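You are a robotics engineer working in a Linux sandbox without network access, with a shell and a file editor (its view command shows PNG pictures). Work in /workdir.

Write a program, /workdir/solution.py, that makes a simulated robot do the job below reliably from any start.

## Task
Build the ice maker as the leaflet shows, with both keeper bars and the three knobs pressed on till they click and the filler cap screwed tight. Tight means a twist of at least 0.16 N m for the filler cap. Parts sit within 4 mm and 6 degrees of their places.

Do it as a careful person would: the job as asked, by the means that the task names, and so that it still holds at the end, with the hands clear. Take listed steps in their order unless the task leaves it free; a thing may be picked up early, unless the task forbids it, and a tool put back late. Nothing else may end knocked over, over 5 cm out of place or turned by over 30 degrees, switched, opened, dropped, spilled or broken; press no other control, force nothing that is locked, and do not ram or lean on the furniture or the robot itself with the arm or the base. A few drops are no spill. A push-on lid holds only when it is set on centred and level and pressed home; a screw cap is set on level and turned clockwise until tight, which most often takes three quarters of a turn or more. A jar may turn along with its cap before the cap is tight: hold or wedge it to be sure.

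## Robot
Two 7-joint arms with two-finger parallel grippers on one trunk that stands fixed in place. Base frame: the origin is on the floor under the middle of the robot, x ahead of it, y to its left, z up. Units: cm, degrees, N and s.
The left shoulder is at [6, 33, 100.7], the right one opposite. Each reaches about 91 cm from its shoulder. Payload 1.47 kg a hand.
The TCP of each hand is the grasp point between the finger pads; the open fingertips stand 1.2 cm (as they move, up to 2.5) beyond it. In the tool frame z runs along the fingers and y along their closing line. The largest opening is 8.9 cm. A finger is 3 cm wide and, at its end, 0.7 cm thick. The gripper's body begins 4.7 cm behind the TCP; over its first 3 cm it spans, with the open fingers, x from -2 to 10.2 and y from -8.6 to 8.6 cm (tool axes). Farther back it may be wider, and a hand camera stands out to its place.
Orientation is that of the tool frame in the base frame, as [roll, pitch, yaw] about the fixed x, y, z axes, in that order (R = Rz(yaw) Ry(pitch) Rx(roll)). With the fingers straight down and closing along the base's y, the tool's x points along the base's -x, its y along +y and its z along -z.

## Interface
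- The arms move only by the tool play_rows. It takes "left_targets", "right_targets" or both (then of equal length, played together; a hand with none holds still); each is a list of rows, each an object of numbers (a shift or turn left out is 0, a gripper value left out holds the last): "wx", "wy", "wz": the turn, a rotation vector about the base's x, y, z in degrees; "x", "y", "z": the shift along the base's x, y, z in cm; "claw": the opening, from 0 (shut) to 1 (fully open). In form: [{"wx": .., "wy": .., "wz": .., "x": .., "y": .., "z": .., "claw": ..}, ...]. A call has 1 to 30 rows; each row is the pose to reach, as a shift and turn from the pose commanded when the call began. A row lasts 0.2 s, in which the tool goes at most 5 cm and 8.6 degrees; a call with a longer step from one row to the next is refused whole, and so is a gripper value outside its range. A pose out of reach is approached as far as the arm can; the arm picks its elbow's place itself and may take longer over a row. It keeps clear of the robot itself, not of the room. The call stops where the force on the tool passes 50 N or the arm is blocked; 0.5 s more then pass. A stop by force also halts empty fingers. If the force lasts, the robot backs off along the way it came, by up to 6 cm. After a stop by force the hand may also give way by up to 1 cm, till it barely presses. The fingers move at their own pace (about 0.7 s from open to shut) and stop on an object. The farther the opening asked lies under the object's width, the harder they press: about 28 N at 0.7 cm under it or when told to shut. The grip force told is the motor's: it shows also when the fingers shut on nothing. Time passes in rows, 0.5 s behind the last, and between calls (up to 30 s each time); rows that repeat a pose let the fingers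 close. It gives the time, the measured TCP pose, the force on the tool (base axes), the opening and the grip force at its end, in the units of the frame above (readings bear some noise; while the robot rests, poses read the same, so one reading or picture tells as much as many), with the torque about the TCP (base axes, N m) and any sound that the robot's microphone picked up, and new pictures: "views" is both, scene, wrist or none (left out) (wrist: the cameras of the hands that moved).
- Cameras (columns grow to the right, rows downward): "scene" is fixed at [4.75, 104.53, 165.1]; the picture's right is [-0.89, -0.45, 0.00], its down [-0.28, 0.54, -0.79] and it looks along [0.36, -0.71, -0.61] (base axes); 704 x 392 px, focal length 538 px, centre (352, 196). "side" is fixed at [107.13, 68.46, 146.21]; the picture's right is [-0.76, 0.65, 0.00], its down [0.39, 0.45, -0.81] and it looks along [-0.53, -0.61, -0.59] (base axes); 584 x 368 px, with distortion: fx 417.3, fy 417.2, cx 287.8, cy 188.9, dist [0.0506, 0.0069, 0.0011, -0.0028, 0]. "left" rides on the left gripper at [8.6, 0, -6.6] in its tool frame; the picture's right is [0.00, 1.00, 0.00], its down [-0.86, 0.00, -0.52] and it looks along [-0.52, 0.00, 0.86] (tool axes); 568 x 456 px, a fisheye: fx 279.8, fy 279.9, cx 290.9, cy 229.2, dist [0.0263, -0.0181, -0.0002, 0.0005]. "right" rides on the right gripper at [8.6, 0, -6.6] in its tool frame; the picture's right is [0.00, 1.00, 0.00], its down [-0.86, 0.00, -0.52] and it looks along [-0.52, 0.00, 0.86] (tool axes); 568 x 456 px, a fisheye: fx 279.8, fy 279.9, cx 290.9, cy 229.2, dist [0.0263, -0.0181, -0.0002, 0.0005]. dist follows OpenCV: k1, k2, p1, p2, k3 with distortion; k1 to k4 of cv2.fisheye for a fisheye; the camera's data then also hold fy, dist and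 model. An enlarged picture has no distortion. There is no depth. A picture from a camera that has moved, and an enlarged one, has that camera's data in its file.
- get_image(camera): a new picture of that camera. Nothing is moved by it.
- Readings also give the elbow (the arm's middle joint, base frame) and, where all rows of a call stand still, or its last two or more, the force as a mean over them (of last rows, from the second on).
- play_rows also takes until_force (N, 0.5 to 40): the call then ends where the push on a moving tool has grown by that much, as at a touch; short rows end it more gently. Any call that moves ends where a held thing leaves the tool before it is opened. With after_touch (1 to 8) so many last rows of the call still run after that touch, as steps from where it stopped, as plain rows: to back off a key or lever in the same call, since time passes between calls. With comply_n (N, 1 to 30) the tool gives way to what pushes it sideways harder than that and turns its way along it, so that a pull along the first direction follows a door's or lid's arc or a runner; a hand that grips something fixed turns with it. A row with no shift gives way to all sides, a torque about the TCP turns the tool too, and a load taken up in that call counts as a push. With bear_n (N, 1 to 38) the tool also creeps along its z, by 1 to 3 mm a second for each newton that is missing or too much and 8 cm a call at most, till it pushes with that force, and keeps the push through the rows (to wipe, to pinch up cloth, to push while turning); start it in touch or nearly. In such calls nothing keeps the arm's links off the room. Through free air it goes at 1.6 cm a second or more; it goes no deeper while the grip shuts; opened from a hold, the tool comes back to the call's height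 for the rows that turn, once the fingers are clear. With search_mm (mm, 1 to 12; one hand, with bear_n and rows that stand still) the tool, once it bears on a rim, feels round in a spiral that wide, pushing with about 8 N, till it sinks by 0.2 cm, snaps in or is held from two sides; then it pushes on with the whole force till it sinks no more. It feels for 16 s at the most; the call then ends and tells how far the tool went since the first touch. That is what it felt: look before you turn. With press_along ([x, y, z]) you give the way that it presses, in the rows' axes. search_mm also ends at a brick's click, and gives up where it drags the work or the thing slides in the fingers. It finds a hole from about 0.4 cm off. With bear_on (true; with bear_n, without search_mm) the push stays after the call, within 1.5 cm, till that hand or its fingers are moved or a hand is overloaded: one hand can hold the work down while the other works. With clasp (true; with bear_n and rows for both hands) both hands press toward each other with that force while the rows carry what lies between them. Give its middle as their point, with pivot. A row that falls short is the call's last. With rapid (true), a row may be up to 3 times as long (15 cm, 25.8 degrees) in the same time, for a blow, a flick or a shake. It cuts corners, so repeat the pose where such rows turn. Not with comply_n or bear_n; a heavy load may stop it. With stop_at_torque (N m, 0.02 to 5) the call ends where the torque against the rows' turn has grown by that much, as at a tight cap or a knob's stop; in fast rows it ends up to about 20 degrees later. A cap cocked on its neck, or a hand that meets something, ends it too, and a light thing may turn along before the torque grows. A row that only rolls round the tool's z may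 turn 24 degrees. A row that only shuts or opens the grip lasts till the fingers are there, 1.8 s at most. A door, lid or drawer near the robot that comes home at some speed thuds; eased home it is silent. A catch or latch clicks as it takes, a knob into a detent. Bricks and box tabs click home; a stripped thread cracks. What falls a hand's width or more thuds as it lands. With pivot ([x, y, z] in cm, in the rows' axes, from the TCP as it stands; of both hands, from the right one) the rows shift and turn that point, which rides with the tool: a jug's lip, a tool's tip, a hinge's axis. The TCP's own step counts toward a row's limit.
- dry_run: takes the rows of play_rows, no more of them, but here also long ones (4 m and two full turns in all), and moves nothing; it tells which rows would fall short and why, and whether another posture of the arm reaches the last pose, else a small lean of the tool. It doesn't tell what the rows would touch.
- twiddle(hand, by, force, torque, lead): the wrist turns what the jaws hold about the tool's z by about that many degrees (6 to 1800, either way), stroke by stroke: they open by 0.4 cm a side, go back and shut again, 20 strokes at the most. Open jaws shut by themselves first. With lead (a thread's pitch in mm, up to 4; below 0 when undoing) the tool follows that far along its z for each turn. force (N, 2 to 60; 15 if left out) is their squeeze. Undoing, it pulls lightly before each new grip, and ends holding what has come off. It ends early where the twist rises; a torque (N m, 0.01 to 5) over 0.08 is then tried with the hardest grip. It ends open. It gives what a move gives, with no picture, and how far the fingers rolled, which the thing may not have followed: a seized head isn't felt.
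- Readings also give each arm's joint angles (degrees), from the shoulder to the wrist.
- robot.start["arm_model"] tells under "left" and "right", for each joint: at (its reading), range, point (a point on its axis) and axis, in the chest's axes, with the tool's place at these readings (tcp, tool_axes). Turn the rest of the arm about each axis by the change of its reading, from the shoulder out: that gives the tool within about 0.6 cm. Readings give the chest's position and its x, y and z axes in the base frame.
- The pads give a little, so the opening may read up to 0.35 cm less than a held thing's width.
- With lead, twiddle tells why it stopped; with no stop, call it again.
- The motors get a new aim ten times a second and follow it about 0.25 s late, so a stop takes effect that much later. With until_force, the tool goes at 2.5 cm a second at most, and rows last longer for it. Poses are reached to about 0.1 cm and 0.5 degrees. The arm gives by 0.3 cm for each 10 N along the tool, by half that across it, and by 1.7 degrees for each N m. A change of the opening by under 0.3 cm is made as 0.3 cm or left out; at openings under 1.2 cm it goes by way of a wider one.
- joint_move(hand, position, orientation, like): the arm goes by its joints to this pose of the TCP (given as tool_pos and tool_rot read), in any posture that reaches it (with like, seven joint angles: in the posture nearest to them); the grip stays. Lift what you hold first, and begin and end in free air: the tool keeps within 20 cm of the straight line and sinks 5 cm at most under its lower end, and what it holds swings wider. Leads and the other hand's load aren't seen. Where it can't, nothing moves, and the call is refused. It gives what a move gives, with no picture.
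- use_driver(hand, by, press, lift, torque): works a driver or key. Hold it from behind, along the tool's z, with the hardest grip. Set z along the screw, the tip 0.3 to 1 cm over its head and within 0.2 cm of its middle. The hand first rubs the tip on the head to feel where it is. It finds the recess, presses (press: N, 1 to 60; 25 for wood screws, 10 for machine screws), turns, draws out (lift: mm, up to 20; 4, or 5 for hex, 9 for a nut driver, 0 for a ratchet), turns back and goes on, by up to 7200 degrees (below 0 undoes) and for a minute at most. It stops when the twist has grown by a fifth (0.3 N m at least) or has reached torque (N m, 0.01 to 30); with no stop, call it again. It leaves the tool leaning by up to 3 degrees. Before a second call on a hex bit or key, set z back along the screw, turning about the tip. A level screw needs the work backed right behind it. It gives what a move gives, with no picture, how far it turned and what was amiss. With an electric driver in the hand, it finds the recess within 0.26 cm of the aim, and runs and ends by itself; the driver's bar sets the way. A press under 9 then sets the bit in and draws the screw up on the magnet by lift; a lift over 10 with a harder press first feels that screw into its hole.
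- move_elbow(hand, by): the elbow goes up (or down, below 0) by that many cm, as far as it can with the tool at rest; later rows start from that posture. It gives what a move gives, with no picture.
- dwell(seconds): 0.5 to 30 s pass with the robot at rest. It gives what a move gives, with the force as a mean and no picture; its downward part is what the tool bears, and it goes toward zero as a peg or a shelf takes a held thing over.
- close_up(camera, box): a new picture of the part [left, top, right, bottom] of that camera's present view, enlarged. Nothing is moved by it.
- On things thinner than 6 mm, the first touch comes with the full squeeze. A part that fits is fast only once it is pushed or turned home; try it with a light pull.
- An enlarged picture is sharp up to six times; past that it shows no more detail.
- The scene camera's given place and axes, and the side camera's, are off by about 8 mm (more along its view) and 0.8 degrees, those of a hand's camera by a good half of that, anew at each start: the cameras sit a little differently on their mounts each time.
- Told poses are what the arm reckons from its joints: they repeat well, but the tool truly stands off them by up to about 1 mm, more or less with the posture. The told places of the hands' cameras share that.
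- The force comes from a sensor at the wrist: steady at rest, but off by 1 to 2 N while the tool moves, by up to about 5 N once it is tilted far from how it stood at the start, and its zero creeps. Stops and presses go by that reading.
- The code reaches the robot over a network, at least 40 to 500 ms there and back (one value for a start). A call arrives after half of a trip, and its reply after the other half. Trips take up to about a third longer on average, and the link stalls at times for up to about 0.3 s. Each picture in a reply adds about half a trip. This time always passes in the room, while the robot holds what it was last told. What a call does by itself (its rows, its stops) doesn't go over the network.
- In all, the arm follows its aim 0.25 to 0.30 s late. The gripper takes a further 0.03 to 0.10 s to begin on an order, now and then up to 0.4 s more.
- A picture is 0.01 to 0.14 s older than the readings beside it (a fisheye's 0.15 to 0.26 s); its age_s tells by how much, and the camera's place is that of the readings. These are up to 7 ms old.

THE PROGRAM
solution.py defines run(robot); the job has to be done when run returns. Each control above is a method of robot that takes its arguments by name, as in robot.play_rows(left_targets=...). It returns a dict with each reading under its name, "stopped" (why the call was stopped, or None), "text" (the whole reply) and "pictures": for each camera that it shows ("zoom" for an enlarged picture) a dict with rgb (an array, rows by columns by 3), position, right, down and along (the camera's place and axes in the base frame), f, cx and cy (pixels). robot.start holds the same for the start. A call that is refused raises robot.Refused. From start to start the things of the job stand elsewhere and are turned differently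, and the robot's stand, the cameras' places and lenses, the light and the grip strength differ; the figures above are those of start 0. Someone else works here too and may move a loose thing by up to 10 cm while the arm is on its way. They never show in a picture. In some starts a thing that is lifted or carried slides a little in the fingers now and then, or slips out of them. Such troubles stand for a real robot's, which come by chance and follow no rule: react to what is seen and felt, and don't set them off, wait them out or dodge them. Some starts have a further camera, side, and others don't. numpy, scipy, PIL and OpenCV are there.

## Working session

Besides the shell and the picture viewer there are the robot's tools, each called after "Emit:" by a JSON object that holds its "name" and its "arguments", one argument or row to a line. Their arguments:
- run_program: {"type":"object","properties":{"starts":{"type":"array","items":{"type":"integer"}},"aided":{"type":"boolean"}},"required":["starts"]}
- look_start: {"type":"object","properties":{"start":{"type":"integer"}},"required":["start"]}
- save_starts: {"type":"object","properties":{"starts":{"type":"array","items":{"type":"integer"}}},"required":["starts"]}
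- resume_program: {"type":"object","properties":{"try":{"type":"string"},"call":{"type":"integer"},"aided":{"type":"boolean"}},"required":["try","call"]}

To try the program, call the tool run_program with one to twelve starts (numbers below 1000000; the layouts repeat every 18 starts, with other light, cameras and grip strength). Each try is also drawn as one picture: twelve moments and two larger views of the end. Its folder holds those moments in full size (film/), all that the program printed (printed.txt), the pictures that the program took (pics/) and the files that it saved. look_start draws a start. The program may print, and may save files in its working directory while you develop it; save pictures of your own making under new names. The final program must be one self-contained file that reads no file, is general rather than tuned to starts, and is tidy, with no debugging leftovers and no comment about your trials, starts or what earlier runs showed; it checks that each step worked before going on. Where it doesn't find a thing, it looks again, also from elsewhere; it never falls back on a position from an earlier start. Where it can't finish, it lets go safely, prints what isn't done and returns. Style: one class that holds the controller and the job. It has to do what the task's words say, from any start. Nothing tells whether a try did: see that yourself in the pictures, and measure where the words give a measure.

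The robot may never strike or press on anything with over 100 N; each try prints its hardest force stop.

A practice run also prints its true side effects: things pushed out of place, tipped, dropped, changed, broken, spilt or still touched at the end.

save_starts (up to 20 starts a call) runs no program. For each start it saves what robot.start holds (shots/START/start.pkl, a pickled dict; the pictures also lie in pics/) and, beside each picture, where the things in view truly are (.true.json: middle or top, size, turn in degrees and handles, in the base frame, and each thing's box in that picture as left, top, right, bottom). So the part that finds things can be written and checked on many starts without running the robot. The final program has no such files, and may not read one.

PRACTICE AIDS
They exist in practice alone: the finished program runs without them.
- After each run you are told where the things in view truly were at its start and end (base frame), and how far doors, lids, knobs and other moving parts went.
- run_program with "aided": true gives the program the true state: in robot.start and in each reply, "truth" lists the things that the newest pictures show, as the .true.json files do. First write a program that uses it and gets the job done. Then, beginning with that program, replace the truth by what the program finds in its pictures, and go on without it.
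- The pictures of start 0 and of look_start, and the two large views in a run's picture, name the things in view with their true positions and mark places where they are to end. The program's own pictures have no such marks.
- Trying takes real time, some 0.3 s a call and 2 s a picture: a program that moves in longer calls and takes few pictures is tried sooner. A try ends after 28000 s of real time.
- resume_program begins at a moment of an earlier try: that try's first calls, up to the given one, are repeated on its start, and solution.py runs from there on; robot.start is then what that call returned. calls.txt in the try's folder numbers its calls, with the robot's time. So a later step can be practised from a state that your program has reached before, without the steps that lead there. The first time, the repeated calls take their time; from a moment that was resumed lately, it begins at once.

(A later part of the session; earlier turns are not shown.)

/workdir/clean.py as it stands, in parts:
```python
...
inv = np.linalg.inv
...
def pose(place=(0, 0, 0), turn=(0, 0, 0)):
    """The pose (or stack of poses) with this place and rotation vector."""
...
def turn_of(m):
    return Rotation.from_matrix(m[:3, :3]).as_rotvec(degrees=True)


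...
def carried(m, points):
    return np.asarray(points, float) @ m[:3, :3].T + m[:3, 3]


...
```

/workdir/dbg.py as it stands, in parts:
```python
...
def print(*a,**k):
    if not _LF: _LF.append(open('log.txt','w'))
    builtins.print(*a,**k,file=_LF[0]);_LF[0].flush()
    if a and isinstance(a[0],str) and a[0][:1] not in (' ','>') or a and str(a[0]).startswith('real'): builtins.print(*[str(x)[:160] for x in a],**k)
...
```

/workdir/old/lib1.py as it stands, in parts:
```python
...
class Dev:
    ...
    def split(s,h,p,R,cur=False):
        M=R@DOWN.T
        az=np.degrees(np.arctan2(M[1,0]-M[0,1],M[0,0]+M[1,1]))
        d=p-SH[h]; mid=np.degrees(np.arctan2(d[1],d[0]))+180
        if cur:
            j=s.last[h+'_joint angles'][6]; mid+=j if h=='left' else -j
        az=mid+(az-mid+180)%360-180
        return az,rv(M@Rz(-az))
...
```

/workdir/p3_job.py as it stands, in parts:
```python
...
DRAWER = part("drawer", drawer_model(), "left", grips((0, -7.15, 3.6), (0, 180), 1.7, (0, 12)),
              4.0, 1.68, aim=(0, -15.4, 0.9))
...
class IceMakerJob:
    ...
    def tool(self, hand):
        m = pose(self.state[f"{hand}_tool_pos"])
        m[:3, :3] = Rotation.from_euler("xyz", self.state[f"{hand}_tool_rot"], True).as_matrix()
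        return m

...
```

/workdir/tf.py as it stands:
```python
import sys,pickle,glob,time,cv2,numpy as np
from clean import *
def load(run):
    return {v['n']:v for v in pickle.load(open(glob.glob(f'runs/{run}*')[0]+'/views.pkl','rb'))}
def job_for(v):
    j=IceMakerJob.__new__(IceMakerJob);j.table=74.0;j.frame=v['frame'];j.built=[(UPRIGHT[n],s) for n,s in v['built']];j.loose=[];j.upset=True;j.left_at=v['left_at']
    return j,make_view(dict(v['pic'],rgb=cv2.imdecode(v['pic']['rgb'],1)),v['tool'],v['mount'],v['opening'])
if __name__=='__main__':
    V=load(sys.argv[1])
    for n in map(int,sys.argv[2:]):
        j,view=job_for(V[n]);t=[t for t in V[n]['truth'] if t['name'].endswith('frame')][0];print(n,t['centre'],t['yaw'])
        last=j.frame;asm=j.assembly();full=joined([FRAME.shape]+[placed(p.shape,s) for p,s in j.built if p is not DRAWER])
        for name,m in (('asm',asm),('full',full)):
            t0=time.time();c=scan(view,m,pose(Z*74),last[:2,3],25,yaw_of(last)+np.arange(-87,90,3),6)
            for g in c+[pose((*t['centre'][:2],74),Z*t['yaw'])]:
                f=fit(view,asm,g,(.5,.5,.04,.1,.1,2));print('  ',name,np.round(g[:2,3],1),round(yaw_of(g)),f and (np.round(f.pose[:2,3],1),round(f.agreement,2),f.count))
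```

```bash
cd /workdir && awk '/> bring drawer/{n++} n>=2' runs/030_start141/log.txt | cut -c1-250 | grep -v 'fit#.*drawer.*a0\.[0-6]' | head -60
```

```text
> bring drawer [0.0, 0.0, 0.5, 0]
> examine drawer [45.7, 11.4, 74.2, -90] [47.7, 14.9, 75.4, -90]
   c150 play_ l [58.41, 13.35, 97.96] [179.8, 0.3, -159.9] F[-0.1, 0.3, 0.1] T[-0.05, -0.01, -0.01] w8.87 q[-11, 20, 37, 93, -13, 70, -130] e[32, 126] t326  
   c151 joint l [38.33, 14.4, 97.99] [-177.0, 0.1, -90.4] F[0.1, -0.1, -0.1] T[0.0, 0.02, 0.0] w8.87 q[61, -24, -27, 136, -14, 63, -48] e[40, 129] t328  
   c152 play_ l [38.39, 14.44, 84.34] [-177.1, 0.1, -89.9] F[0.3, 0.2, 0.0] T[-0.04, 0.05, -0.01] w4.05 q[61, -9, -31, 148, -10, 37, -51] e[34, 130] t330  
    fit#29 drawer at [44.84, 11.29, 73.97] [-0.0, 0.0, -90.6] moved [-0.86, -0.09, -0.2] [0.0, 2.9, -0.4] a0.88 n576 t1.00 k0.61 s1.22
   c154 play_ l [37.7, 11.34, 82.61] [-179.8, 0.0, -90.5] F[0.2, 0.3, 0.0] T[-0.05, 0.03, 0.0] w4.05 q[65, -2, -30, 145, -2, 36, -54] e[31, 130] t333  
   c155 play_ l [37.68, 11.37, 77.53] [179.8, -0.3, -90.5] F[0.2, 0.1, 0.1] T[-0.02, 0.04, -0.01] w4.05 q[63, 7, -28, 146, 8, 27, -62] e[26, 129] t336 {'until_force': 5} 
   c156 play_ l [37.69, 11.37, 77.56] [179.9, -0.3, -90.5] F[0.4, 0.2, 0.4] T[-0.12, 0.02, 0.04] w1.68 q[64, 7, -28, 146, 8, 27, -62] e[26, 129] t337  
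> aim [0.0, 0.0, 0.5, 0]
   c157 play_ l [40.6, 14.87, 78.97] [179.6, -0.3, -90.0] F[-0.1, 0.2, -1.2] T[-0.04, 0.06, 0.0] w1.68 q[59, 5, -31, 145, 6, 30, -67] e[27, 129] t340 {'until_force': 6} 
    fit#30 drawer at [47.74, 15.02, 75.55] [0.4, -0.3, -90.0] moved [0.01, 0.18, 0.2] [0.1, -0.8, 0.0] a0.74 n238 t0.67 k0.72 s0.96
  HELD [-0.17, -7.16, 3.37] [-179.1, -0.1, -0.6]
   c159 play_ l [41.55, 14.75, 78.14] [179.4, -0.3, -90.1] F[-0.1, 0.4, -1.0] T[-0.07, 0.06, 0.0] w1.68 q[58, 9, -30, 143, 10, 30, -70] e[26, 128] t342  
   c160 play_ l [41.55, 14.75, 78.25] [179.2, -0.4, -90.0] F[0.4, 0.3, -1.0] T[-0.06, 0.14, 0.0] w1.68 q[63, 9, -35, 142, 12, 30, -72] e[26, 128] t344  
   c161 play_ l [41.64, 14.63, 78.2] [179.1, -0.4, -89.5] F[0.2, 0.3, -1.0] T[-0.05, 0.12, 0.0] w1.68 q[62, 9, -34, 142, 12, 30, -71] e[26, 128] t345  
   c162 play_ l [46.44, 14.73, 78.21] [179.3, -0.3, -90.1] F[0.4, 0.6, 0.6] T[0.23, -0.22, 0.1] w1.68 q[57, 16, -32, 133, 17, 34, -78] e[23, 127] t348 {'until_force': 5} 
   c163 play_ l [46.49, 14.7, 78.19] [179.3, -0.4, -90.1] F[0.3, -0.1, 0.5] T[-0.08, -0.05, -0.04] w1.68 q[57, 16, -32, 133, 17, 34, -78] e[23, 127] t349 {'until_force': 3} ["stopped in row 3 (left hand): the force on the tool changed by as much as w
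   c164 play_ l [46.43, 14.78, 78.18] [178.6, -0.3, -90.1] F[0.0, 0.3, 0.1] T[-0.05, 0.01, -0.01] w4.00 q[56, 17, -32, 132, 17, 35, -78] e[23, 127] t350  
   c165 play_ l [46.41, 14.76, 83.16] [178.7, -0.3, -90.1] F[0.3, 0.4, 0.2] T[-0.07, 0.05, -0.01] w4.00 q[58, 9, -35, 131, 9, 42, -72] e[26, 128] t352  
> push_drawer_home 
   c166 play_ l [46.46, 14.74, 98.02] [178.7, -0.3, -90.1] F[0.0, 0.2, 0.5] T[-0.04, 0.01, 0.0] w4.00 q[58, -5, -33, 119, -2, 66, -63] e[33, 130] t354  
   c167 joint l [45.38, 14.89, 97.91] [179.8, -35.0, 0.4] F[0.0, 0.1, -0.6] T[-0.01, -0.06, -0.04] w4.00 q[55, -26, -25, 148, -52, 35, 68] e[41, 129] t357  
   c168 play_ l [45.5, 14.89, 90.4] [-179.8, -34.9, -0.2] F[0.5, 0.1, -0.9] T[-0.01, -0.03, -0.04] w8.84 q[49, -15, -24, 151, -66, 21, 82] e[36, 130] t359  
    fit#31 asm at [65.88, 14.88, 73.97] [0.0, -0.0, -90.0] moved [2.79, -0.02, 0.01] [0.0, -0.0, -0.0] a0.88 n920 t1.00 kNone s1.14
    fit#31 drawer at [53.66, 14.72, 74.21] [2.0, -2.4, -90.1] moved [-2.22, -0.16, 0.08] [-0.3, -0.8, -0.2] a0.92 n580 t1.00 k1.0 s1.23
    fit#31 drawer at [53.65, 14.72, 74.2] [1.9, -2.4, -90.1] moved [-0.23, -0.15, 0.14] [-0.4, -0.3, -0.1] a0.94 n580 t1.00 k1.0 s1.30
    fit#31 drawer at [53.62, 14.72, 74.19] [1.8, -2.2, -89.9] moved [1.74, -0.15, 0.2] [-0.2, 0.2, -0.0] a0.86 n582 t1.00 k1.0 s1.20
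   c170 play_ l [42.89, 14.85, 82.18] [180.0, -35.0, -0.1] F[0.3, 0.1, -0.7] T[-0.01, -0.02, -0.03] w8.84 q[45, -2, -21, 151, -99, 14, 119] e[31, 130] t363  
   c171 play_ l [42.93, 14.85, 77.27] [-179.9, -35.0, -0.2] F[0.2, 0.4, -0.7] T[-0.05, -0.06, -0.06] w8.84 q[44, 9, -18, 146, -119, 14, 143] e[27, 128] t366 {'until_force': 5} 
   c172 play_ l [54.69, 14.88, 77.26] [-179.9, -35.1, 0.3] F[0.5, -0.2, -1.0] T[0.03, -0.05, 0.0] w8.84 q[42, 25, -25, 124, -115, 1, 137] e[23, 125] t373 {'until_force': 6} 
   c173 play_ l [57.78, 14.88, 77.23] [-179.9, -35.0, -0.3] F[-2.1, 0.3, -1.1] T[0.01, -0.04, -0.06] w8.87 q[42, 30, -29, 118, -112, -2, 133] e[22, 123] t376 {'until_force': 6} 
   c174 play_ l [54.15, 14.87, 83.29] [179.7, -34.8, 0.4] F[0.3, 0.0, -1.1] T[0.0, -0.06, -0.03] w8.84 q[54, 14, -39, 135, -78, 1, 97] e[25, 128] t378  
   c175 play_ l [54.21, 14.85, 97.89] [179.7, -34.8, 0.4] F[0.1, 0.2, -0.9] T[-0.02, -0.08, -0.04] w8.84 q[52, -9, -29, 135, -42, 25, 56] e[34, 130] t381  
   c176 joint l [48.17, 14.92, 97.9] [179.8, -35.0, 0.3] F[0.3, 0.1, -0.8] T[0.01, -0.04, -0.01] w8.84 q[59, -22, -31, 144, -53, 33, 67] e[40, 129] t382  
   c177 play_ l [48.18, 14.86, 90.3] [-179.8, -34.8, -0.2] F[0.4, 0.3, -0.8] T[-0.03, -0.03, -0.04] w8.84 q[54, -10, -31, 147, -66, 19, 80] e[35, 130] t383  
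    fit#32 asm at [66.35, 14.92, 73.98] [0.0, -0.0, -90.4] moved [0.46, 0.04, 0.02] [0.0, -0.0, -0.4] a0.96 n967 t1.00 kNone s1.25
    fit#32 drawer at [66.45, 14.94, 74.57] [0.6, -1.0, -90.6] moved [0.11, 0.02, 0.11] [-0.2, -1.0, -0.3] a0.80 n361 t1.00 k1.0 s1.17
    fit#32 drawer at [65.99, 14.97, 74.53] [0.3, -0.6, -90.5] moved [1.65, 0.04, 0.14] [-0.2, -0.2, -0.1] a0.71 n504 t1.00 k0.95 s1.05
Stopped: no room for the frame
   c179 play_ l [48.23, 14.83, 97.93] [-179.9, -34.8, -0.2] F[0.3, 0.0, -1.0] T[0.0, -0.07, -0.02] w8.84 q[59, -22, -31, 144, -53, 33, 66] e[40, 129] t387  
   c180 joint l [42.05, 48.03, 103.96] [-180.0, -0.2, 0.2] F[0.6, 0.5, 0.1] T[-0.08, 0.09, 0.0] w8.84 q[15, -21, -32, 122, -11, 75, -12] e[37, 129] t389  
   c181 play_ l [41.97, 47.95, 103.98] [179.8, 0.3, -0.3] F[0.4, 0.3, 0.0] T[-0.05, 0.07, 0.0] w8.84 q[15, -20, -32, 122, -11, 76, -12] e[37, 129] t390  
Not done: tray, keeper bar, knob, cover, strainer, filler cap, screwing the cap tight
real 837 s, cpu 78 s, pictures 32, calls 181, 230 MB
```

```bash
cd /workdir && cat > dr.py <<'EOF'
import glob,re,sys
for d in sorted(glob.glob('runs/0[23][0789]_*')):
    try: L=open(d+'/log.txt').read().split('\n')
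    except: continue
    for i,l in enumerate(L):
        if l.startswith('> aim [0.0, 0.0, 0.5'):
            seg=L[i:i+30]
            k=[j for j,s in enumerate(seg) if 'push_drawer_home' in s]
            if not k: continue
            held=[s for s in seg if 'HELD' in s][0]
            fit=[s for s in seg[:k[0]] if 'fit#' in s][-1]
            calls=[s for s in seg[:k[0]] if s.startswith('   c')]
            j=[j for j,s in enumerate(calls) if "{'until_force': 5}" in s]
            if not j: continue
            a,b=calls[j[0]-1],calls[j[0]]
            g=lambda s:(re.search(r'F(\[.*?\])',s)[1],re.search(r'T(\[.*?\])',s)[1])
            asm=[s for s in seg[k[0]:] if 'asm' in s]
            print(d[5:],held.split('HELD')[1],re.search(r'a0\.\d+',fit)[0],'z',re.search(r'l \[.*?, .*?, (.*?)\] \[(.*?),',b).groups(),'T',g(a)[1],g(b),'frame',asm and re.search(r'moved (\[.*?\]) \[.*?, .*?, (.*?)\]',asm[0]).groups())
EOF
python dr.py | cut -c1-210 | tail -40
```

```text
027_start118  [0.02, -7.11, 3.65] [179.9, 0.1, -0.4] a0.80 z ('78.44', '-179.9') T [0.03, 0.11, 0.0] ('[0.2, 0.2, -1.1]', '[-0.03, 0.1, 0.0]') frame ('[0.02, -0.03, 0.01]', '-0.0')
027_start119  [-0.01, -7.03, 3.52] [179.9, 0.1, 0.0] a0.68 z ('78.17', '180.0') T [0.01, 0.1, 0.0] ('[0.1, -0.1, -0.8]', '[-0.07, 0.01, -0.01]') frame ('[0.02, -0.08, 0.02]', '-0.1')
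027_start120  [-0.18, -7.1, 3.53] [179.7, -1.0, -1.0] a0.50 z ('78.31', '-179.8') T [0.04, 0.12, 0.0] ('[-0.2, -0.2, -1.1]', '[0.03, 0.06, 0.01]') frame ('[0.09, -0.05, 0.12]', '-0.2')
027_start121  [0.12, -7.18, 4.17] [179.9, 0.8, -0.8] a0.86 z ('78.91', '-179.8') T [0.0, 0.09, 0.0] ('[0.2, 0.2, -1.1]', '[-0.05, 0.09, -0.01]') frame ('[-0.01, 0.1, 0.01]', '0.1')
027_start122  [0.04, 7.14, 3.65] [0.3, -179.9, -0.2] a0.79 z ('78.34', '179.5') T [0.04, 0.13, 0.0] ('[-0.3, 0.2, -1.1]', '[-0.04, 0.06, 0.0]') frame ('[-0.0, -0.09, -0.02]', '-0.1')
027_start123  [0.06, -7.04, 3.6] [179.6, 0.6, 1.1] a0.63 z ('78.32', '-179.4') T [0.05, 0.13, 0.0] ('[-0.1, -0.8, -0.7]', '[0.11, 0.06, 0.0]') frame ('[0.08, 0.06, 0.04]', '-0.5')
027_start124  [0.02, -7.1, 3.67] [179.8, 0.5, -0.9] a0.69 z ('78.27', '-179.7') T [0.01, 0.07, 0.0] ('[0.1, -0.2, -1.1]', '[0.02, 0.09, 0.01]') frame ('[-0.01, -0.08, -0.06]', '0.1')
027_start125  [-0.06, -7.15, 3.43] [-179.6, -0.2, 0.1] a0.75 z ('78.23', '179.8') T [-0.04, 0.06, 0.01] ('[0.0, -0.2, 1.0]', '[0.09, -0.32, 0.05]') frame ('[0.15, -0.01, -0.01]', '-0.2')
028_start111  [0.03, -7.14, 3.51] [179.7, -0.1, 2.2] a0.77 z ('78.3', '-179.6') T [-0.02, 0.09, 0.0] ('[-0.4, 0.1, 1.0]', '[0.2, -0.11, 0.05]') frame ('[0.29, 0.02, 0.0]', '-1.3')
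028_start114  [-0.08, -7.16, 3.63] [179.7, -0.1, -0.3] a0.86 z ('78.26', '-179.9') T [-0.01, 0.11, 0.0] ('[-0.2, -0.1, -1.1]', '[0.01, 0.05, 0.0]') frame ('[-0.08, -0.06, 0.0]', '0.0')
028_start118  [0.1, -7.13, 3.71] [179.8, 0.0, -0.3] a0.76 z ('78.49', '180.0') T [0.06, 0.12, 0.0] ('[0.0, -0.2, -1.1]', '[0.03, 0.07, 0.0]') frame ('[0.0, -0.03, -0.02]', '-0.1')
028_start119  [-0.02, -7.18, 3.51] [-179.6, -0.4, -0.6] a0.83 z ('78.21', '179.6') T [-0.02, 0.09, 0.01] ('[0.0, 0.0, -0.7]', '[0.03, 0.04, 0.0]') frame ('[-0.01, -0.1, 0.0]', '-0.1')
028_start120  [-0.2, -7.17, 3.36] [-179.4, -0.1, 0.6] a0.79 z ('78.28', '179.6') T [0.0, 0.1, 0.01] ('[0.7, 0.1, -0.3]', '[-0.15, 0.02, -0.04]') frame ('[0.16, 0.01, 0.1]', '-0.1')
028_start122  [-0.07, 7.11, 3.6] [0.3, -179.8, -0.6] a0.81 z ('78.29', '179.4') T [0.0, 0.06, 0.0] ('[0.0, -0.2, -0.7]', '[0.02, 0.08, 0.0]') frame ('[-0.02, -0.06, 0.0]', '-0.0')
028_start123  [0.03, -7.25, 3.54] [-178.8, -0.9, 0.3] a0.74 z ('78.4', '178.9') T [0.07, 0.09, 0.0] ('[0.2, -0.7, -0.4]', '[0.11, -0.05, -0.04]') frame ('[0.22, -0.04, 0.0]', '0.2')
028_start125  [0.1, -7.05, 3.47] [179.1, 0.4, -0.2] a0.68 z ('78.18', '-179.0') T [0.03, 0.06, 0.01] ('[-0.1, 0.1, -1.1]', '[-0.02, 0.07, 0.01]') frame ('[-0.03, -0.01, -0.01]', '0.0')
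029_start126  [0.05, -7.12, 3.49] [179.9, 0.3, -0.9] a0.74 z ('78.2', '-180.0') T [0.0, 0.06, 0.0] ('[0.2, 0.3, -1.4]', '[-0.02, 0.07, 0.0]') frame ('[0.0, -0.01, -0.06]', '0.2')
029_start127  [0.01, -7.19, 3.51] [-179.3, -0.2, 0.2] a0.74 z ('78.35', '179.4') T [0.06, -0.06, 0.0] ('[-0.1, -0.4, 0.5]', '[-0.12, -0.11, -0.04]') frame ('[0.04, -0.05, -0.02]', '0.3')
029_start128  [0.03, -7.1, 4.04] [-179.7, -0.3, 0.0] a0.78 z ('78.87', '179.8') T [0.03, 0.06, 0.01] ('[0.0, -0.1, -1.0]', '[0.0, 0.06, 0.02]') frame ('[0.22, -0.1, 0.01]', '-0.1')
029_start129  [0.05, -7.11, 3.35] [-179.9, -0.2, 0.2] a0.66 z ('78.1', '-179.9') T [0.08, 0.01, 0.01] ('[-0.3, -0.1, -0.5]', '[0.03, -0.14, 0.05]') frame ('[0.02, -0.1, 0.03]', '0.0')
029_start130  [0.05, -7.08, 3.59] [179.8, 0.1, -0.2] a0.77 z ('78.29', '-179.6') T [0.01, 0.08, 0.0] ('[-0.5, 0.2, -1.5]', '[-0.03, 0.01, 0.01]') frame ('[0.0, -0.08, -0.03]', '-0.1')
029_start132  [0.06, -7.14, 3.69] [179.5, 1.1, -0.5] a0.75 z ('78.3', '-179.6') T [-0.03, 0.1, 0.0] ('[0.0, 0.1, -1.1]', '[-0.01, 0.09, 0.0]') frame ('[0.0, -0.02, -0.01]', '0.0')
029_start133  [-0.09, -7.18, 3.83] [-179.6, 0.3, -0.3] a0.84 z ('78.56', '179.6') T [-0.02, 0.07, -0.01] ('[-0.5, 0.1, 1.0]', '[-0.02, -0.15, 0.02]') frame ('[0.17, -0.1, -0.01]', '-0.7')
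029_start134  [-0.1, 7.02, 3.52] [-0.8, 179.2, 0.5] a0.63 z ('78.52', '179.8') T [-0.44, 0.01, -0.18] ('[0.1, 0.0, 0.2]', '[0.12, 0.1, 0.02]') frame ('[0.02, -0.11, 0.05]', '-0.0')
029_start134  [-0.02, -7.14, 3.3] [-179.8, -0.4, -0.1] a0.84 z ('78.12', '-179.9') T [0.05, 0.07, -0.01] ('[-0.1, -0.3, 0.4]', '[0.03, -0.08, 0.03]') frame ('[0.23, 0.04, 0.0]', '0.2')
029_start135  [-0.0, -7.16, 3.69] [-179.8, -0.5, 0.4] a0.85 z ('78.4', '179.9') T [0.01, 0.07, -0.01] ('[-0.3, -0.4, -0.3]', '[-0.05, -0.07, -0.03]') frame ('[0.32, -0.09, -0.03]', '0.4')
029_start136  [0.06, -7.07, 3.57] [-180.0, -0.5, 1.0] a0.65 z ('78.32', '179.8') T [0.05, 0.07, -0.02] ('[0.1, -0.6, -0.9]', '[0.07, 0.09, -0.02]') frame ('[-0.02, -0.08, -0.06]', '-0.1')
030_start130  [0.1, -7.11, 3.82] [-180.0, -0.2, -0.4] a0.78 z ('78.59', '179.7') T [-0.02, 0.09, 0.0] ('[-0.2, 0.0, -1.1]', '[0.01, 0.05, 0.01]') frame ('[0.01, -0.04, 0.0]', '-0.0')
030_start131  [0.02, -7.14, 3.43] [-179.5, -0.2, -0.2] a0.76 z ('78.26', '179.6') T [0.01, 0.04, 0.01] ('[-0.5, 0.0, -0.9]', '[-0.07, -0.05, -0.02]') frame ('[-0.01, -0.02, -0.02]', '-0.0')
030_start137  [-0.06, -7.15, 3.35] [-179.8, -0.2, 0.7] a0.83 z ('78.07', '-179.9') T [0.0, 0.07, 0.01] ('[-0.1, -0.3, -0.5]', '[-0.09, -0.05, -0.03]') frame ('[0.65, -0.02, -0.02]', '0.2')
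030_start138  [-0.08, -7.15, 3.42] [-179.5, -0.2, 0.4] a0.81 z ('78.2', '179.6') T [0.0, 0.11, 0.0] ('[0.2, -0.1, -0.6]', '[0.03, 0.0, -0.03]') frame ('[0.29, -0.07, -0.03]', '0.0')
030_start139  [0.16, -6.97, 3.54] [-179.7, -0.4, 0.6] a0.71 z ('78.33', '179.7') T [-0.02, 0.09, 0.0] ('[0.0, 0.2, -1.3]', '[-0.03, 0.08, 0.0]') frame ('[0.01, -0.11, 0.02]', '-0.0')
030_start140  [-0.02, 7.21, 3.41] [-0.2, 179.9, -0.3] a0.85 z ('78.09', '-179.9') T [-0.01, 0.11, 0.0] ('[-0.2, -0.2, -0.9]', '[0.02, 0.02, 0.0]') frame ('[-0.02, 0.01, -0.12]', '-0.0')
030_start141  [-0.07, -7.16, 3.43] [-179.2, 0.1, -0.2] a0.72 z ('78.19', '179.6') T [-0.05, 0.1, -0.01] ('[0.4, 0.3, 0.7]', '[0.08, -0.18, 0.01]') frame ('[3.88, 0.01, 0.03]', '-0.4')
030_start141  [-0.17, -7.16, 3.37] [-179.1, -0.1, -0.6] a0.65 z ('78.21', '179.3') T [-0.05, 0.12, 0.0] ('[0.4, 0.6, 0.6]', '[0.23, -0.22, 0.1]') frame ('[2.79, -0.02, 0.01]', '-0.0')
030_start142  [0.07, -7.15, 3.67] [179.8, 0.4, -0.4] a0.77 z ('78.42', '-179.8') T [0.02, 0.06, 0.0] ('[-0.1, -0.1, -1.7]', '[0.01, 0.06, 0.02]') frame ('[-0.0, -0.03, -0.0]', '0.0')
030_start143  [-0.02, -7.09, 3.75] [178.6, 0.2, -0.2] a0.73 z ('78.21', '-178.8') T [0.0, 0.04, 0.0] ('[-0.2, -0.2, -0.9]', '[0.03, 0.05, 0.01]') frame ('[-0.02, -0.08, 0.04]', '-0.1')
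030_start144  [0.02, -7.05, 3.73] [178.5, 0.6, -0.2] a0.82 z ('78.25', '-178.6') T [0.02, 0.08, 0.0] ('[0.1, -0.1, -1.6]', '[0.01, 0.08, 0.0]') frame ('[0.14, -0.03, -0.01]', '-0.5')
030_start145  [0.05, -7.1, 3.57] [179.7, 0.3, -0.1] a0.58 z ('78.13', '-179.7') T [-0.03, 0.09, 0.0] ('[-0.1, 0.1, -1.0]', '[-0.02, 0.06, 0.0]') frame ('[0.05, 0.03, -0.04]', '0.1')
030_start146  [0.09, -7.13, 3.67] [179.8, 0.6, -0.5] a0.80 z ('78.32', '-179.7') T [-0.01, 0.09, 0.0] ('[0.3, -0.1, -1.1]', '[0.0, 0.12, 0.0]') frame ('[-0.01, -0.07, -0.04]', '0.0')
```

```bash
cd /workdir && cat > dr2.py <<'EOF'
from tf import *
for d in sorted(glob.glob('runs/02[6789]_*')+glob.glob('runs/030_*')):
    try: V=load(d[5:])
    except Exception as e: continue
    for n,v in V.items():
        if v['held'] and v['held'][0]=='drawer':
            j,view=job_for(v);prior=v['tool']@v['held'][1];far=lambda m:carried(inv(prior)@m,(0,6.4,0))-(0,6.4,0)
            out=[]
            for tilt in (.5,.1):
                fs=[fit(view,DRAWER.shape,prior,(s,.04,s,tilt,t,max(.4,.05*t)),axes=view.tool@pose(2*Z)) for s,t in ((.05,1),(.25,3),(.7,10))]
                out.append(' '.join('%.2f(%+.2f %+.2f %+.1f)'%(f.match,*far(f.pose)[::2],turn_of(inv(prior)@f.pose)[1]) for f in fs))
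            t=[t for t in v['truth'] or [] if t['name'].endswith('drawer')]
            tr=t and (np.round(carried(inv(prior),t[0]['centre'])-(0,-.7,2.2),2).tolist(),t[0]['tilt'])
            print(d[5:8],d[-3:],out[0],'|',out[1],tr or '',flush=True);break
EOF
python dr2.py
```

```text
026 105 0.68(+0.08 +0.09 -0.3) 0.65(-0.01 +0.17 +0.3) 0.68(+0.09 +0.11 -0.3) | 0.74(+0.10 -0.01 +0.0) 0.62(-0.01 +0.17 +0.5) 0.62(-0.01 +0.16 +0.5) ([0.05, 0.04, -0.02], 0)
026 108 0.68(-0.04 -0.02 +0.2) 0.74(-0.02 -0.03 -0.2) 0.72(+0.05 -0.01 +0.1) | 0.69(-0.04 -0.02 +0.2) 0.70(-0.03 -0.03 -0.1) 0.72(-0.04 -0.02 +0.2) ([-0.01, -0.02, 0.01], 0)
026 109 0.68(+0.05 +0.07 -0.4) 0.62(+0.04 +0.16 -0.7) 0.68(+0.06 +0.09 -0.4) | 0.64(+0.07 -0.04 -0.4) 0.67(+0.06 +0.08 -0.4) 0.61(-0.04 +0.11 +1.4) ([0.04, 0.02, 0.04], 0)
026 110 0.82(+0.15 -0.01 -0.3) 0.79(+0.03 -0.01 +0.3) 0.83(+0.14 -0.00 -0.3) | 0.80(+0.15 -0.00 -0.3) 0.79(+0.03 -0.01 +0.3) 0.79(+0.03 -0.01 +0.3) ([0.18, -0.03, -0.05], 0)
026 111 0.70(-0.01 -0.05 +0.4) 0.61(-0.00 -0.03 +1.6) 0.58(+0.00 +0.09 +1.5) | 0.59(-0.00 -0.03 +1.5) 0.73(+0.11 -0.18 +0.0) 0.66(-0.01 -0.05 +0.5) ([0.1, 0.1, -0.02], 1)
026 112 0.72(+0.12 +0.22 -0.0) 0.79(+0.12 +0.25 -0.1) 0.80(+0.12 +0.25 -0.1) | 0.72(+0.03 -0.06 +0.3) 0.78(+0.12 +0.26 -0.1) 0.80(+0.12 +0.26 -0.1) ([0.16, 0.07, 0.01], 0)
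026 113 0.80(+0.04 +0.01 -0.7) 0.80(+0.05 +0.01 -0.8) 0.81(+0.04 +0.01 -0.7) | 0.82(+0.04 +0.01 -0.6) 0.82(+0.04 +0.01 -0.7) 0.82(+0.04 +0.00 -0.7) ([-0.0, 0.04, -0.03], 0)
026 115 0.75(-0.10 -0.01 +0.2) 0.75(-0.08 +0.00 +0.2) 0.75(-0.09 +0.00 +0.2) | 0.77(-0.10 -0.01 +0.2) 0.76(-0.09 +0.00 +0.2) 0.78(-0.09 -0.00 +0.2) ([0.04, -0.02, 0.08], 1)
026 116 0.64(-0.02 +0.02 +0.4) 0.63(+0.00 +0.11 +0.6) 0.68(-0.02 +0.02 +0.4) | 0.66(-0.02 +0.02 +0.3) 0.65(-0.02 +0.03 +0.3) 0.66(-0.02 +0.03 +0.3) ([-0.0, -0.05, 0.02], 0)
026 117 0.81(+0.05 -0.03 -0.3) 0.69(-0.07 +0.12 +1.4) 0.68(-0.08 +0.11 +1.4) | 0.79(+0.05 -0.04 -0.2) 0.69(-0.07 +0.11 +1.5) 0.69(-0.07 +0.11 +1.5) ([-0.03, -0.07, 0.06], 0)
027 111 0.79(+0.05 -0.01 -0.1) 0.77(+0.03 +0.08 -0.2) 0.75(+0.05 -0.20 -0.0) | 0.78(+0.05 -0.01 -0.1) 0.72(+0.03 -0.21 +0.2) 0.76(+0.02 +0.11 -0.3) ([0.03, -0.03, -0.02], 0)
027 114 0.84(-0.06 -0.08 +0.2) 0.85(-0.06 +0.11 -0.0) 0.86(-0.06 +0.11 -0.0) | 0.85(-0.06 -0.08 +0.2) 0.85(-0.06 +0.11 -0.0) 0.86(-0.06 -0.08 +0.2) ([-0.05, -0.09, 0.01], 1)
027 118 0.71(+0.01 +0.05 -0.1) 0.74(-0.01 +0.27 -0.1) 0.76(-0.01 +0.28 -0.1) | 0.75(+0.02 -0.03 -0.1) 0.75(-0.00 +0.29 -0.1) 0.77(-0.00 +0.29 -0.1) ([0.01, -0.02, 0.01], 0)
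027 119 0.71(+0.03 +0.11 -0.1) 0.75(+0.03 +0.11 -0.1) 0.65(+0.04 -0.03 -1.3) | 0.67(-0.08 +0.11 +0.2) 0.72(-0.07 +0.11 +0.2) 0.65(-0.07 +0.10 +1.5) ([0.01, 0.09, -0.04], 0)
027 120 0.61(-0.24 +0.00 -0.7) 0.51(-0.15 -0.07 +1.2) 0.47(-0.18 -0.06 +0.8) | 0.61(-0.23 +0.00 -0.5) 0.49(-0.14 -0.07 +1.1) 0.50(-0.22 -0.07 +1.1) ([-0.25, 0.03, -0.04], 0)
027 121 0.70(+0.13 -0.23 -0.8) 0.79(+0.18 -0.58 -0.3) 0.82(+0.18 -0.58 -0.3) | 0.69(+0.14 -0.23 -0.8) 0.79(+0.18 -0.58 -0.3) 0.81(+0.19 -0.58 -0.3) ([0.02, 0.05, -0.58], 0)
027 122 0.76(+0.07 +0.00 +0.1) 0.77(+0.07 +0.00 +0.1) 0.77(+0.07 +0.00 +0.1) | 0.75(+0.07 +0.00 +0.1) 0.76(+0.07 +0.00 +0.1) 0.76(+0.07 +0.00 +0.1) ([0.04, -0.0, 0.01], 0)
027 123 0.57(-0.02 -0.06 +0.6) 0.57(-0.13 -0.19 -0.2) 0.59(-0.13 -0.19 -0.2) | 0.55(-0.02 -0.05 +0.6) 0.56(-0.02 -0.22 -0.5) 0.56(-0.02 -0.22 -0.5) ([-0.11, -0.04, -0.05], 0)
027 124 0.65(+0.05 +0.02 -0.4) 0.65(+0.05 +0.02 -0.5) 0.64(+0.03 +0.10 -0.7) | 0.65(+0.05 +0.02 -0.4) 0.62(+0.05 +0.02 -0.4) 0.64(+0.05 +0.02 -0.4) ([0.02, -0.03, 0.09], 0)
027 125 0.63(-0.02 -0.03 +0.3) 0.70(+0.06 +0.26 -0.0) 0.71(+0.06 +0.26 -0.0) | 0.59(+0.10 +0.00 -0.6) 0.60(+0.10 -0.00 -0.6) 0.67(+0.04 +0.28 +0.4) ([0.1, -0.01, -0.01], 0)
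028 111 0.62(+0.04 -0.08 +1.7) 0.73(+0.02 +0.11 +1.5) 0.75(+0.02 +0.10 +1.5) | 0.62(+0.03 -0.06 +1.7) 0.73(+0.02 +0.10 +1.6) 0.75(+0.02 +0.11 +1.5) ([0.06, -0.03, -0.01], 0)
028 114 0.87(-0.10 -0.10 +0.0) 0.84(-0.09 +0.09 -0.1) 0.84(-0.09 +0.09 -0.1) | 0.84(-0.10 -0.10 +0.0) 0.83(-0.09 +0.09 -0.1) 0.84(-0.09 +0.09 -0.1) ([-0.05, -0.05, -0.03], 0)
028 118 0.74(+0.06 -0.02 -0.1) 0.73(+0.06 -0.02 -0.1) 0.73(+0.06 -0.02 -0.1) | 0.74(+0.06 -0.02 -0.0) 0.74(+0.06 -0.03 -0.1) 0.73(+0.06 -0.03 -0.0) ([0.04, 0.02, 0.01], 1)
028 119 0.86(+0.07 +0.11 +0.3) 0.82(+0.09 -0.14 +0.2) 0.80(+0.09 -0.14 +0.3) | 0.85(+0.07 +0.12 +0.3) 0.71(-0.01 -0.20 +2.4) 0.71(-0.01 -0.20 +2.4) ([0.05, 0.03, 0.02], 0)
028 120 0.48(-0.18 -0.08 +3.3) 0.75(-0.22 +0.27 -0.3) 0.76(-0.22 +0.27 -0.3) | 0.48(-0.19 +0.07 +3.2) 0.68(-0.24 +0.10 -0.5) 0.73(-0.23 +0.28 -0.3) ([-0.32, -0.0, -0.06], 1)
028 122 0.78(+0.00 +0.02 +0.1) 0.78(+0.00 +0.02 +0.1) 0.78(+0.00 +0.02 +0.1) | 0.79(+0.00 +0.02 +0.1) 0.79(+0.00 +0.02 +0.1) 0.79(+0.00 +0.02 +0.1) ([0.04, -0.0, -0.01], 0)
028 123 0.63(+0.05 +0.18 -0.1) 0.66(-0.07 +0.17 -0.1) 0.62(+0.24 -0.22 +3.5) | 0.55(+0.04 -0.02 -0.1) 0.64(-0.13 +0.26 +0.3) 0.53(+0.26 -0.37 +4.7) ([-0.09, 0.03, -0.04], 0)
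028 125 0.54(+0.22 -0.21 -0.4) 0.60(+0.17 -0.05 -0.0) 0.65(+0.14 -0.01 -1.3) | 0.57(+0.16 +0.05 -0.8) 0.65(+0.22 -0.26 +0.0) 0.68(+0.22 -0.26 +0.0) ([0.13, 0.01, -0.0], 0)
029 126 0.68(+0.01 +0.08 -0.7) 0.69(+0.03 -0.02 -0.7) 0.71(+0.01 +0.07 -0.8) | 0.66(+0.02 +0.02 -0.8) 0.67(+0.02 -0.01 -0.6) 0.68(+0.02 -0.01 -0.6) 
029 127 0.68(+0.04 +0.22 -0.2) 0.72(+0.05 -0.02 -0.6) 0.69(+0.04 +0.22 -0.2) | 0.70(+0.05 -0.02 -0.6) 0.61(-0.04 -0.23 +0.4) 0.61(+0.08 -0.22 +0.2) 
029 128 0.61(+0.08 -0.00 -1.0) 0.74(+0.12 -0.36 -0.2) 0.75(+0.12 -0.36 -0.1) | 0.56(+0.04 -0.03 -1.5) 0.70(+0.12 -0.34 -0.2) 0.74(+0.14 -0.63 -0.3) 
029 129 0.71(+0.04 +0.23 +0.1) 0.78(+0.03 +0.24 -0.1) 0.64(-0.02 -0.06 +2.1) | 0.74(+0.04 +0.03 -0.0) 0.79(+0.03 +0.24 -0.1) 0.80(+0.02 +0.25 -0.1) 
029 130 0.75(+0.14 -0.01 -0.1) 0.77(+0.14 -0.03 -0.2) 0.75(+0.14 -0.01 -0.1) | 0.72(+0.02 -0.03 +0.1) 0.63(+0.13 +0.11 +1.3) 0.76(+0.14 -0.01 -0.0) 
029 132 0.70(+0.10 -0.05 -0.3) 0.72(+0.09 -0.05 -0.2) 0.71(+0.10 -0.05 -0.3) | 0.67(+0.09 -0.05 -0.2) 0.68(+0.09 -0.06 -0.2) 0.69(+0.08 -0.05 -0.2) 
029 133 0.72(-0.02 -0.06 -0.9) 0.79(-0.11 -0.13 -0.2) 0.79(-0.11 -0.13 -0.2) | 0.68(-0.01 -0.11 -0.6) 0.74(-0.11 -0.11 -0.3) 0.73(-0.02 -0.11 -0.5) 
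029 134 0.66(+0.27 +0.01 -0.9) 0.49(+0.14 -0.59 +0.4) 0.59(+0.13 -0.89 +0.9) | 0.65(+0.27 +0.01 -0.9) 0.58(+0.13 -0.58 +0.1) 0.45(+0.14 -0.82 -0.8) 
029 135 0.79(+0.07 +0.02 -0.3) 0.81(+0.07 +0.02 -0.3) 0.81(+0.07 +0.02 -0.2) | 0.76(+0.08 -0.02 +0.0) 0.75(+0.08 -0.03 +0.0) 0.64(+0.02 -0.34 +2.5) 
029 136 0.57(+0.08 +0.27 -0.8) 0.64(+0.11 +0.09 -0.8) 0.63(+0.11 +0.11 -0.9) | 0.64(+0.12 +0.07 -0.6) 0.64(+0.11 +0.09 -0.8) 0.70(-0.03 +0.40 +0.3) 
030 130 0.69(+0.05 +0.03 -0.3) 0.63(-0.01 -0.03 +1.2) 0.76(+0.09 -0.19 -0.2) | 0.68(+0.04 +0.05 -0.3) 0.77(+0.09 -0.19 -0.2) 0.78(+0.09 -0.19 -0.2) 
030 131 0.79(+0.08 +0.25 -0.0) 0.80(+0.08 +0.25 -0.1) 0.73(-0.03 +0.26 +0.1) | 0.76(+0.08 -0.04 +0.1) 0.80(+0.08 +0.26 -0.1) 0.80(+0.08 +0.26 -0.1) 
030 137 0.65(-0.01 -0.01 -0.2) 0.70(+0.01 -0.19 -0.1) 0.79(-0.04 +0.27 -0.2) | 0.66(-0.01 -0.01 -0.2) 0.62(+0.00 -0.22 +0.1) 0.68(-0.01 -0.01 -0.0) 
030 138 0.63(-0.11 +0.20 +0.3) 0.65(-0.11 +0.20 +0.2) 0.77(-0.12 +0.19 +0.0) | 0.66(-0.12 +0.18 +0.1) 0.78(-0.12 +0.19 -0.0) 0.78(-0.12 +0.19 -0.0) 
030 139 0.64(+0.11 +0.07 -0.3) 0.69(+0.10 +0.11 -0.4) 0.67(+0.12 +0.02 -0.1) | 0.64(+0.11 +0.08 -0.3) 0.67(+0.10 -0.00 -0.5) 0.67(+0.10 +0.12 -0.5) 
030 140 0.76(+0.06 +0.03 -0.2) 0.68(+0.16 +0.15 -1.5) 0.81(+0.07 +0.20 -0.0) | 0.76(+0.06 +0.03 -0.2) 0.80(+0.07 +0.19 -0.1) 0.80(+0.07 +0.19 -0.1) 
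030 141 0.64(-0.04 +0.19 +0.1) 0.65(-0.05 +0.20 +0.5) 0.69(-0.04 +0.19 +0.1) | 0.59(+0.02 +0.02 +1.6) 0.64(-0.05 +0.20 +0.6) 0.64(-0.05 +0.20 +0.6) 
030 142 0.78(+0.05 -0.02 -0.3) 0.71(+0.04 -0.02 -0.3) 0.72(+0.01 +0.20 -0.3) | 0.78(+0.05 -0.03 -0.2) 0.77(+0.05 -0.02 -0.3) 0.76(+0.05 -0.02 -0.3) 
030 143 0.69(+0.15 -0.19 -0.2) 0.70(+0.14 -0.19 -0.1) 0.68(+0.14 -0.19 -0.1) | 0.62(+0.00 -0.03 +0.8) 0.62(+0.13 -0.21 +0.1) 0.64(+0.12 -0.21 +0.1) 
030 144 0.70(-0.03 -0.02 -0.4) 0.75(-0.00 -0.20 -0.1) 0.76(-0.00 -0.20 -0.1) | 0.76(-0.01 -0.03 -0.1) 0.69(-0.02 -0.02 -0.2) 0.68(-0.15 -0.01 +0.4) 
030 145 0.75(+0.09 +0.02 -0.1) 0.78(+0.08 +0.17 +0.0) 0.54(+0.58 -0.20 +2.7) | 0.73(+0.09 +0.01 -0.1) 0.67(-0.01 +0.06 +0.7) 0.65(-0.01 +0.02 +1.7) 
030 146 0.78(+0.02 -0.11 -0.1) 0.78(+0.02 -0.11 -0.2) 0.78(+0.02 -0.11 -0.1) | 0.72(+0.02 -0.11 -0.1) 0.70(+0.02 -0.11 -0.0) 0.59(+0.03 -0.03 -0.2) 
```

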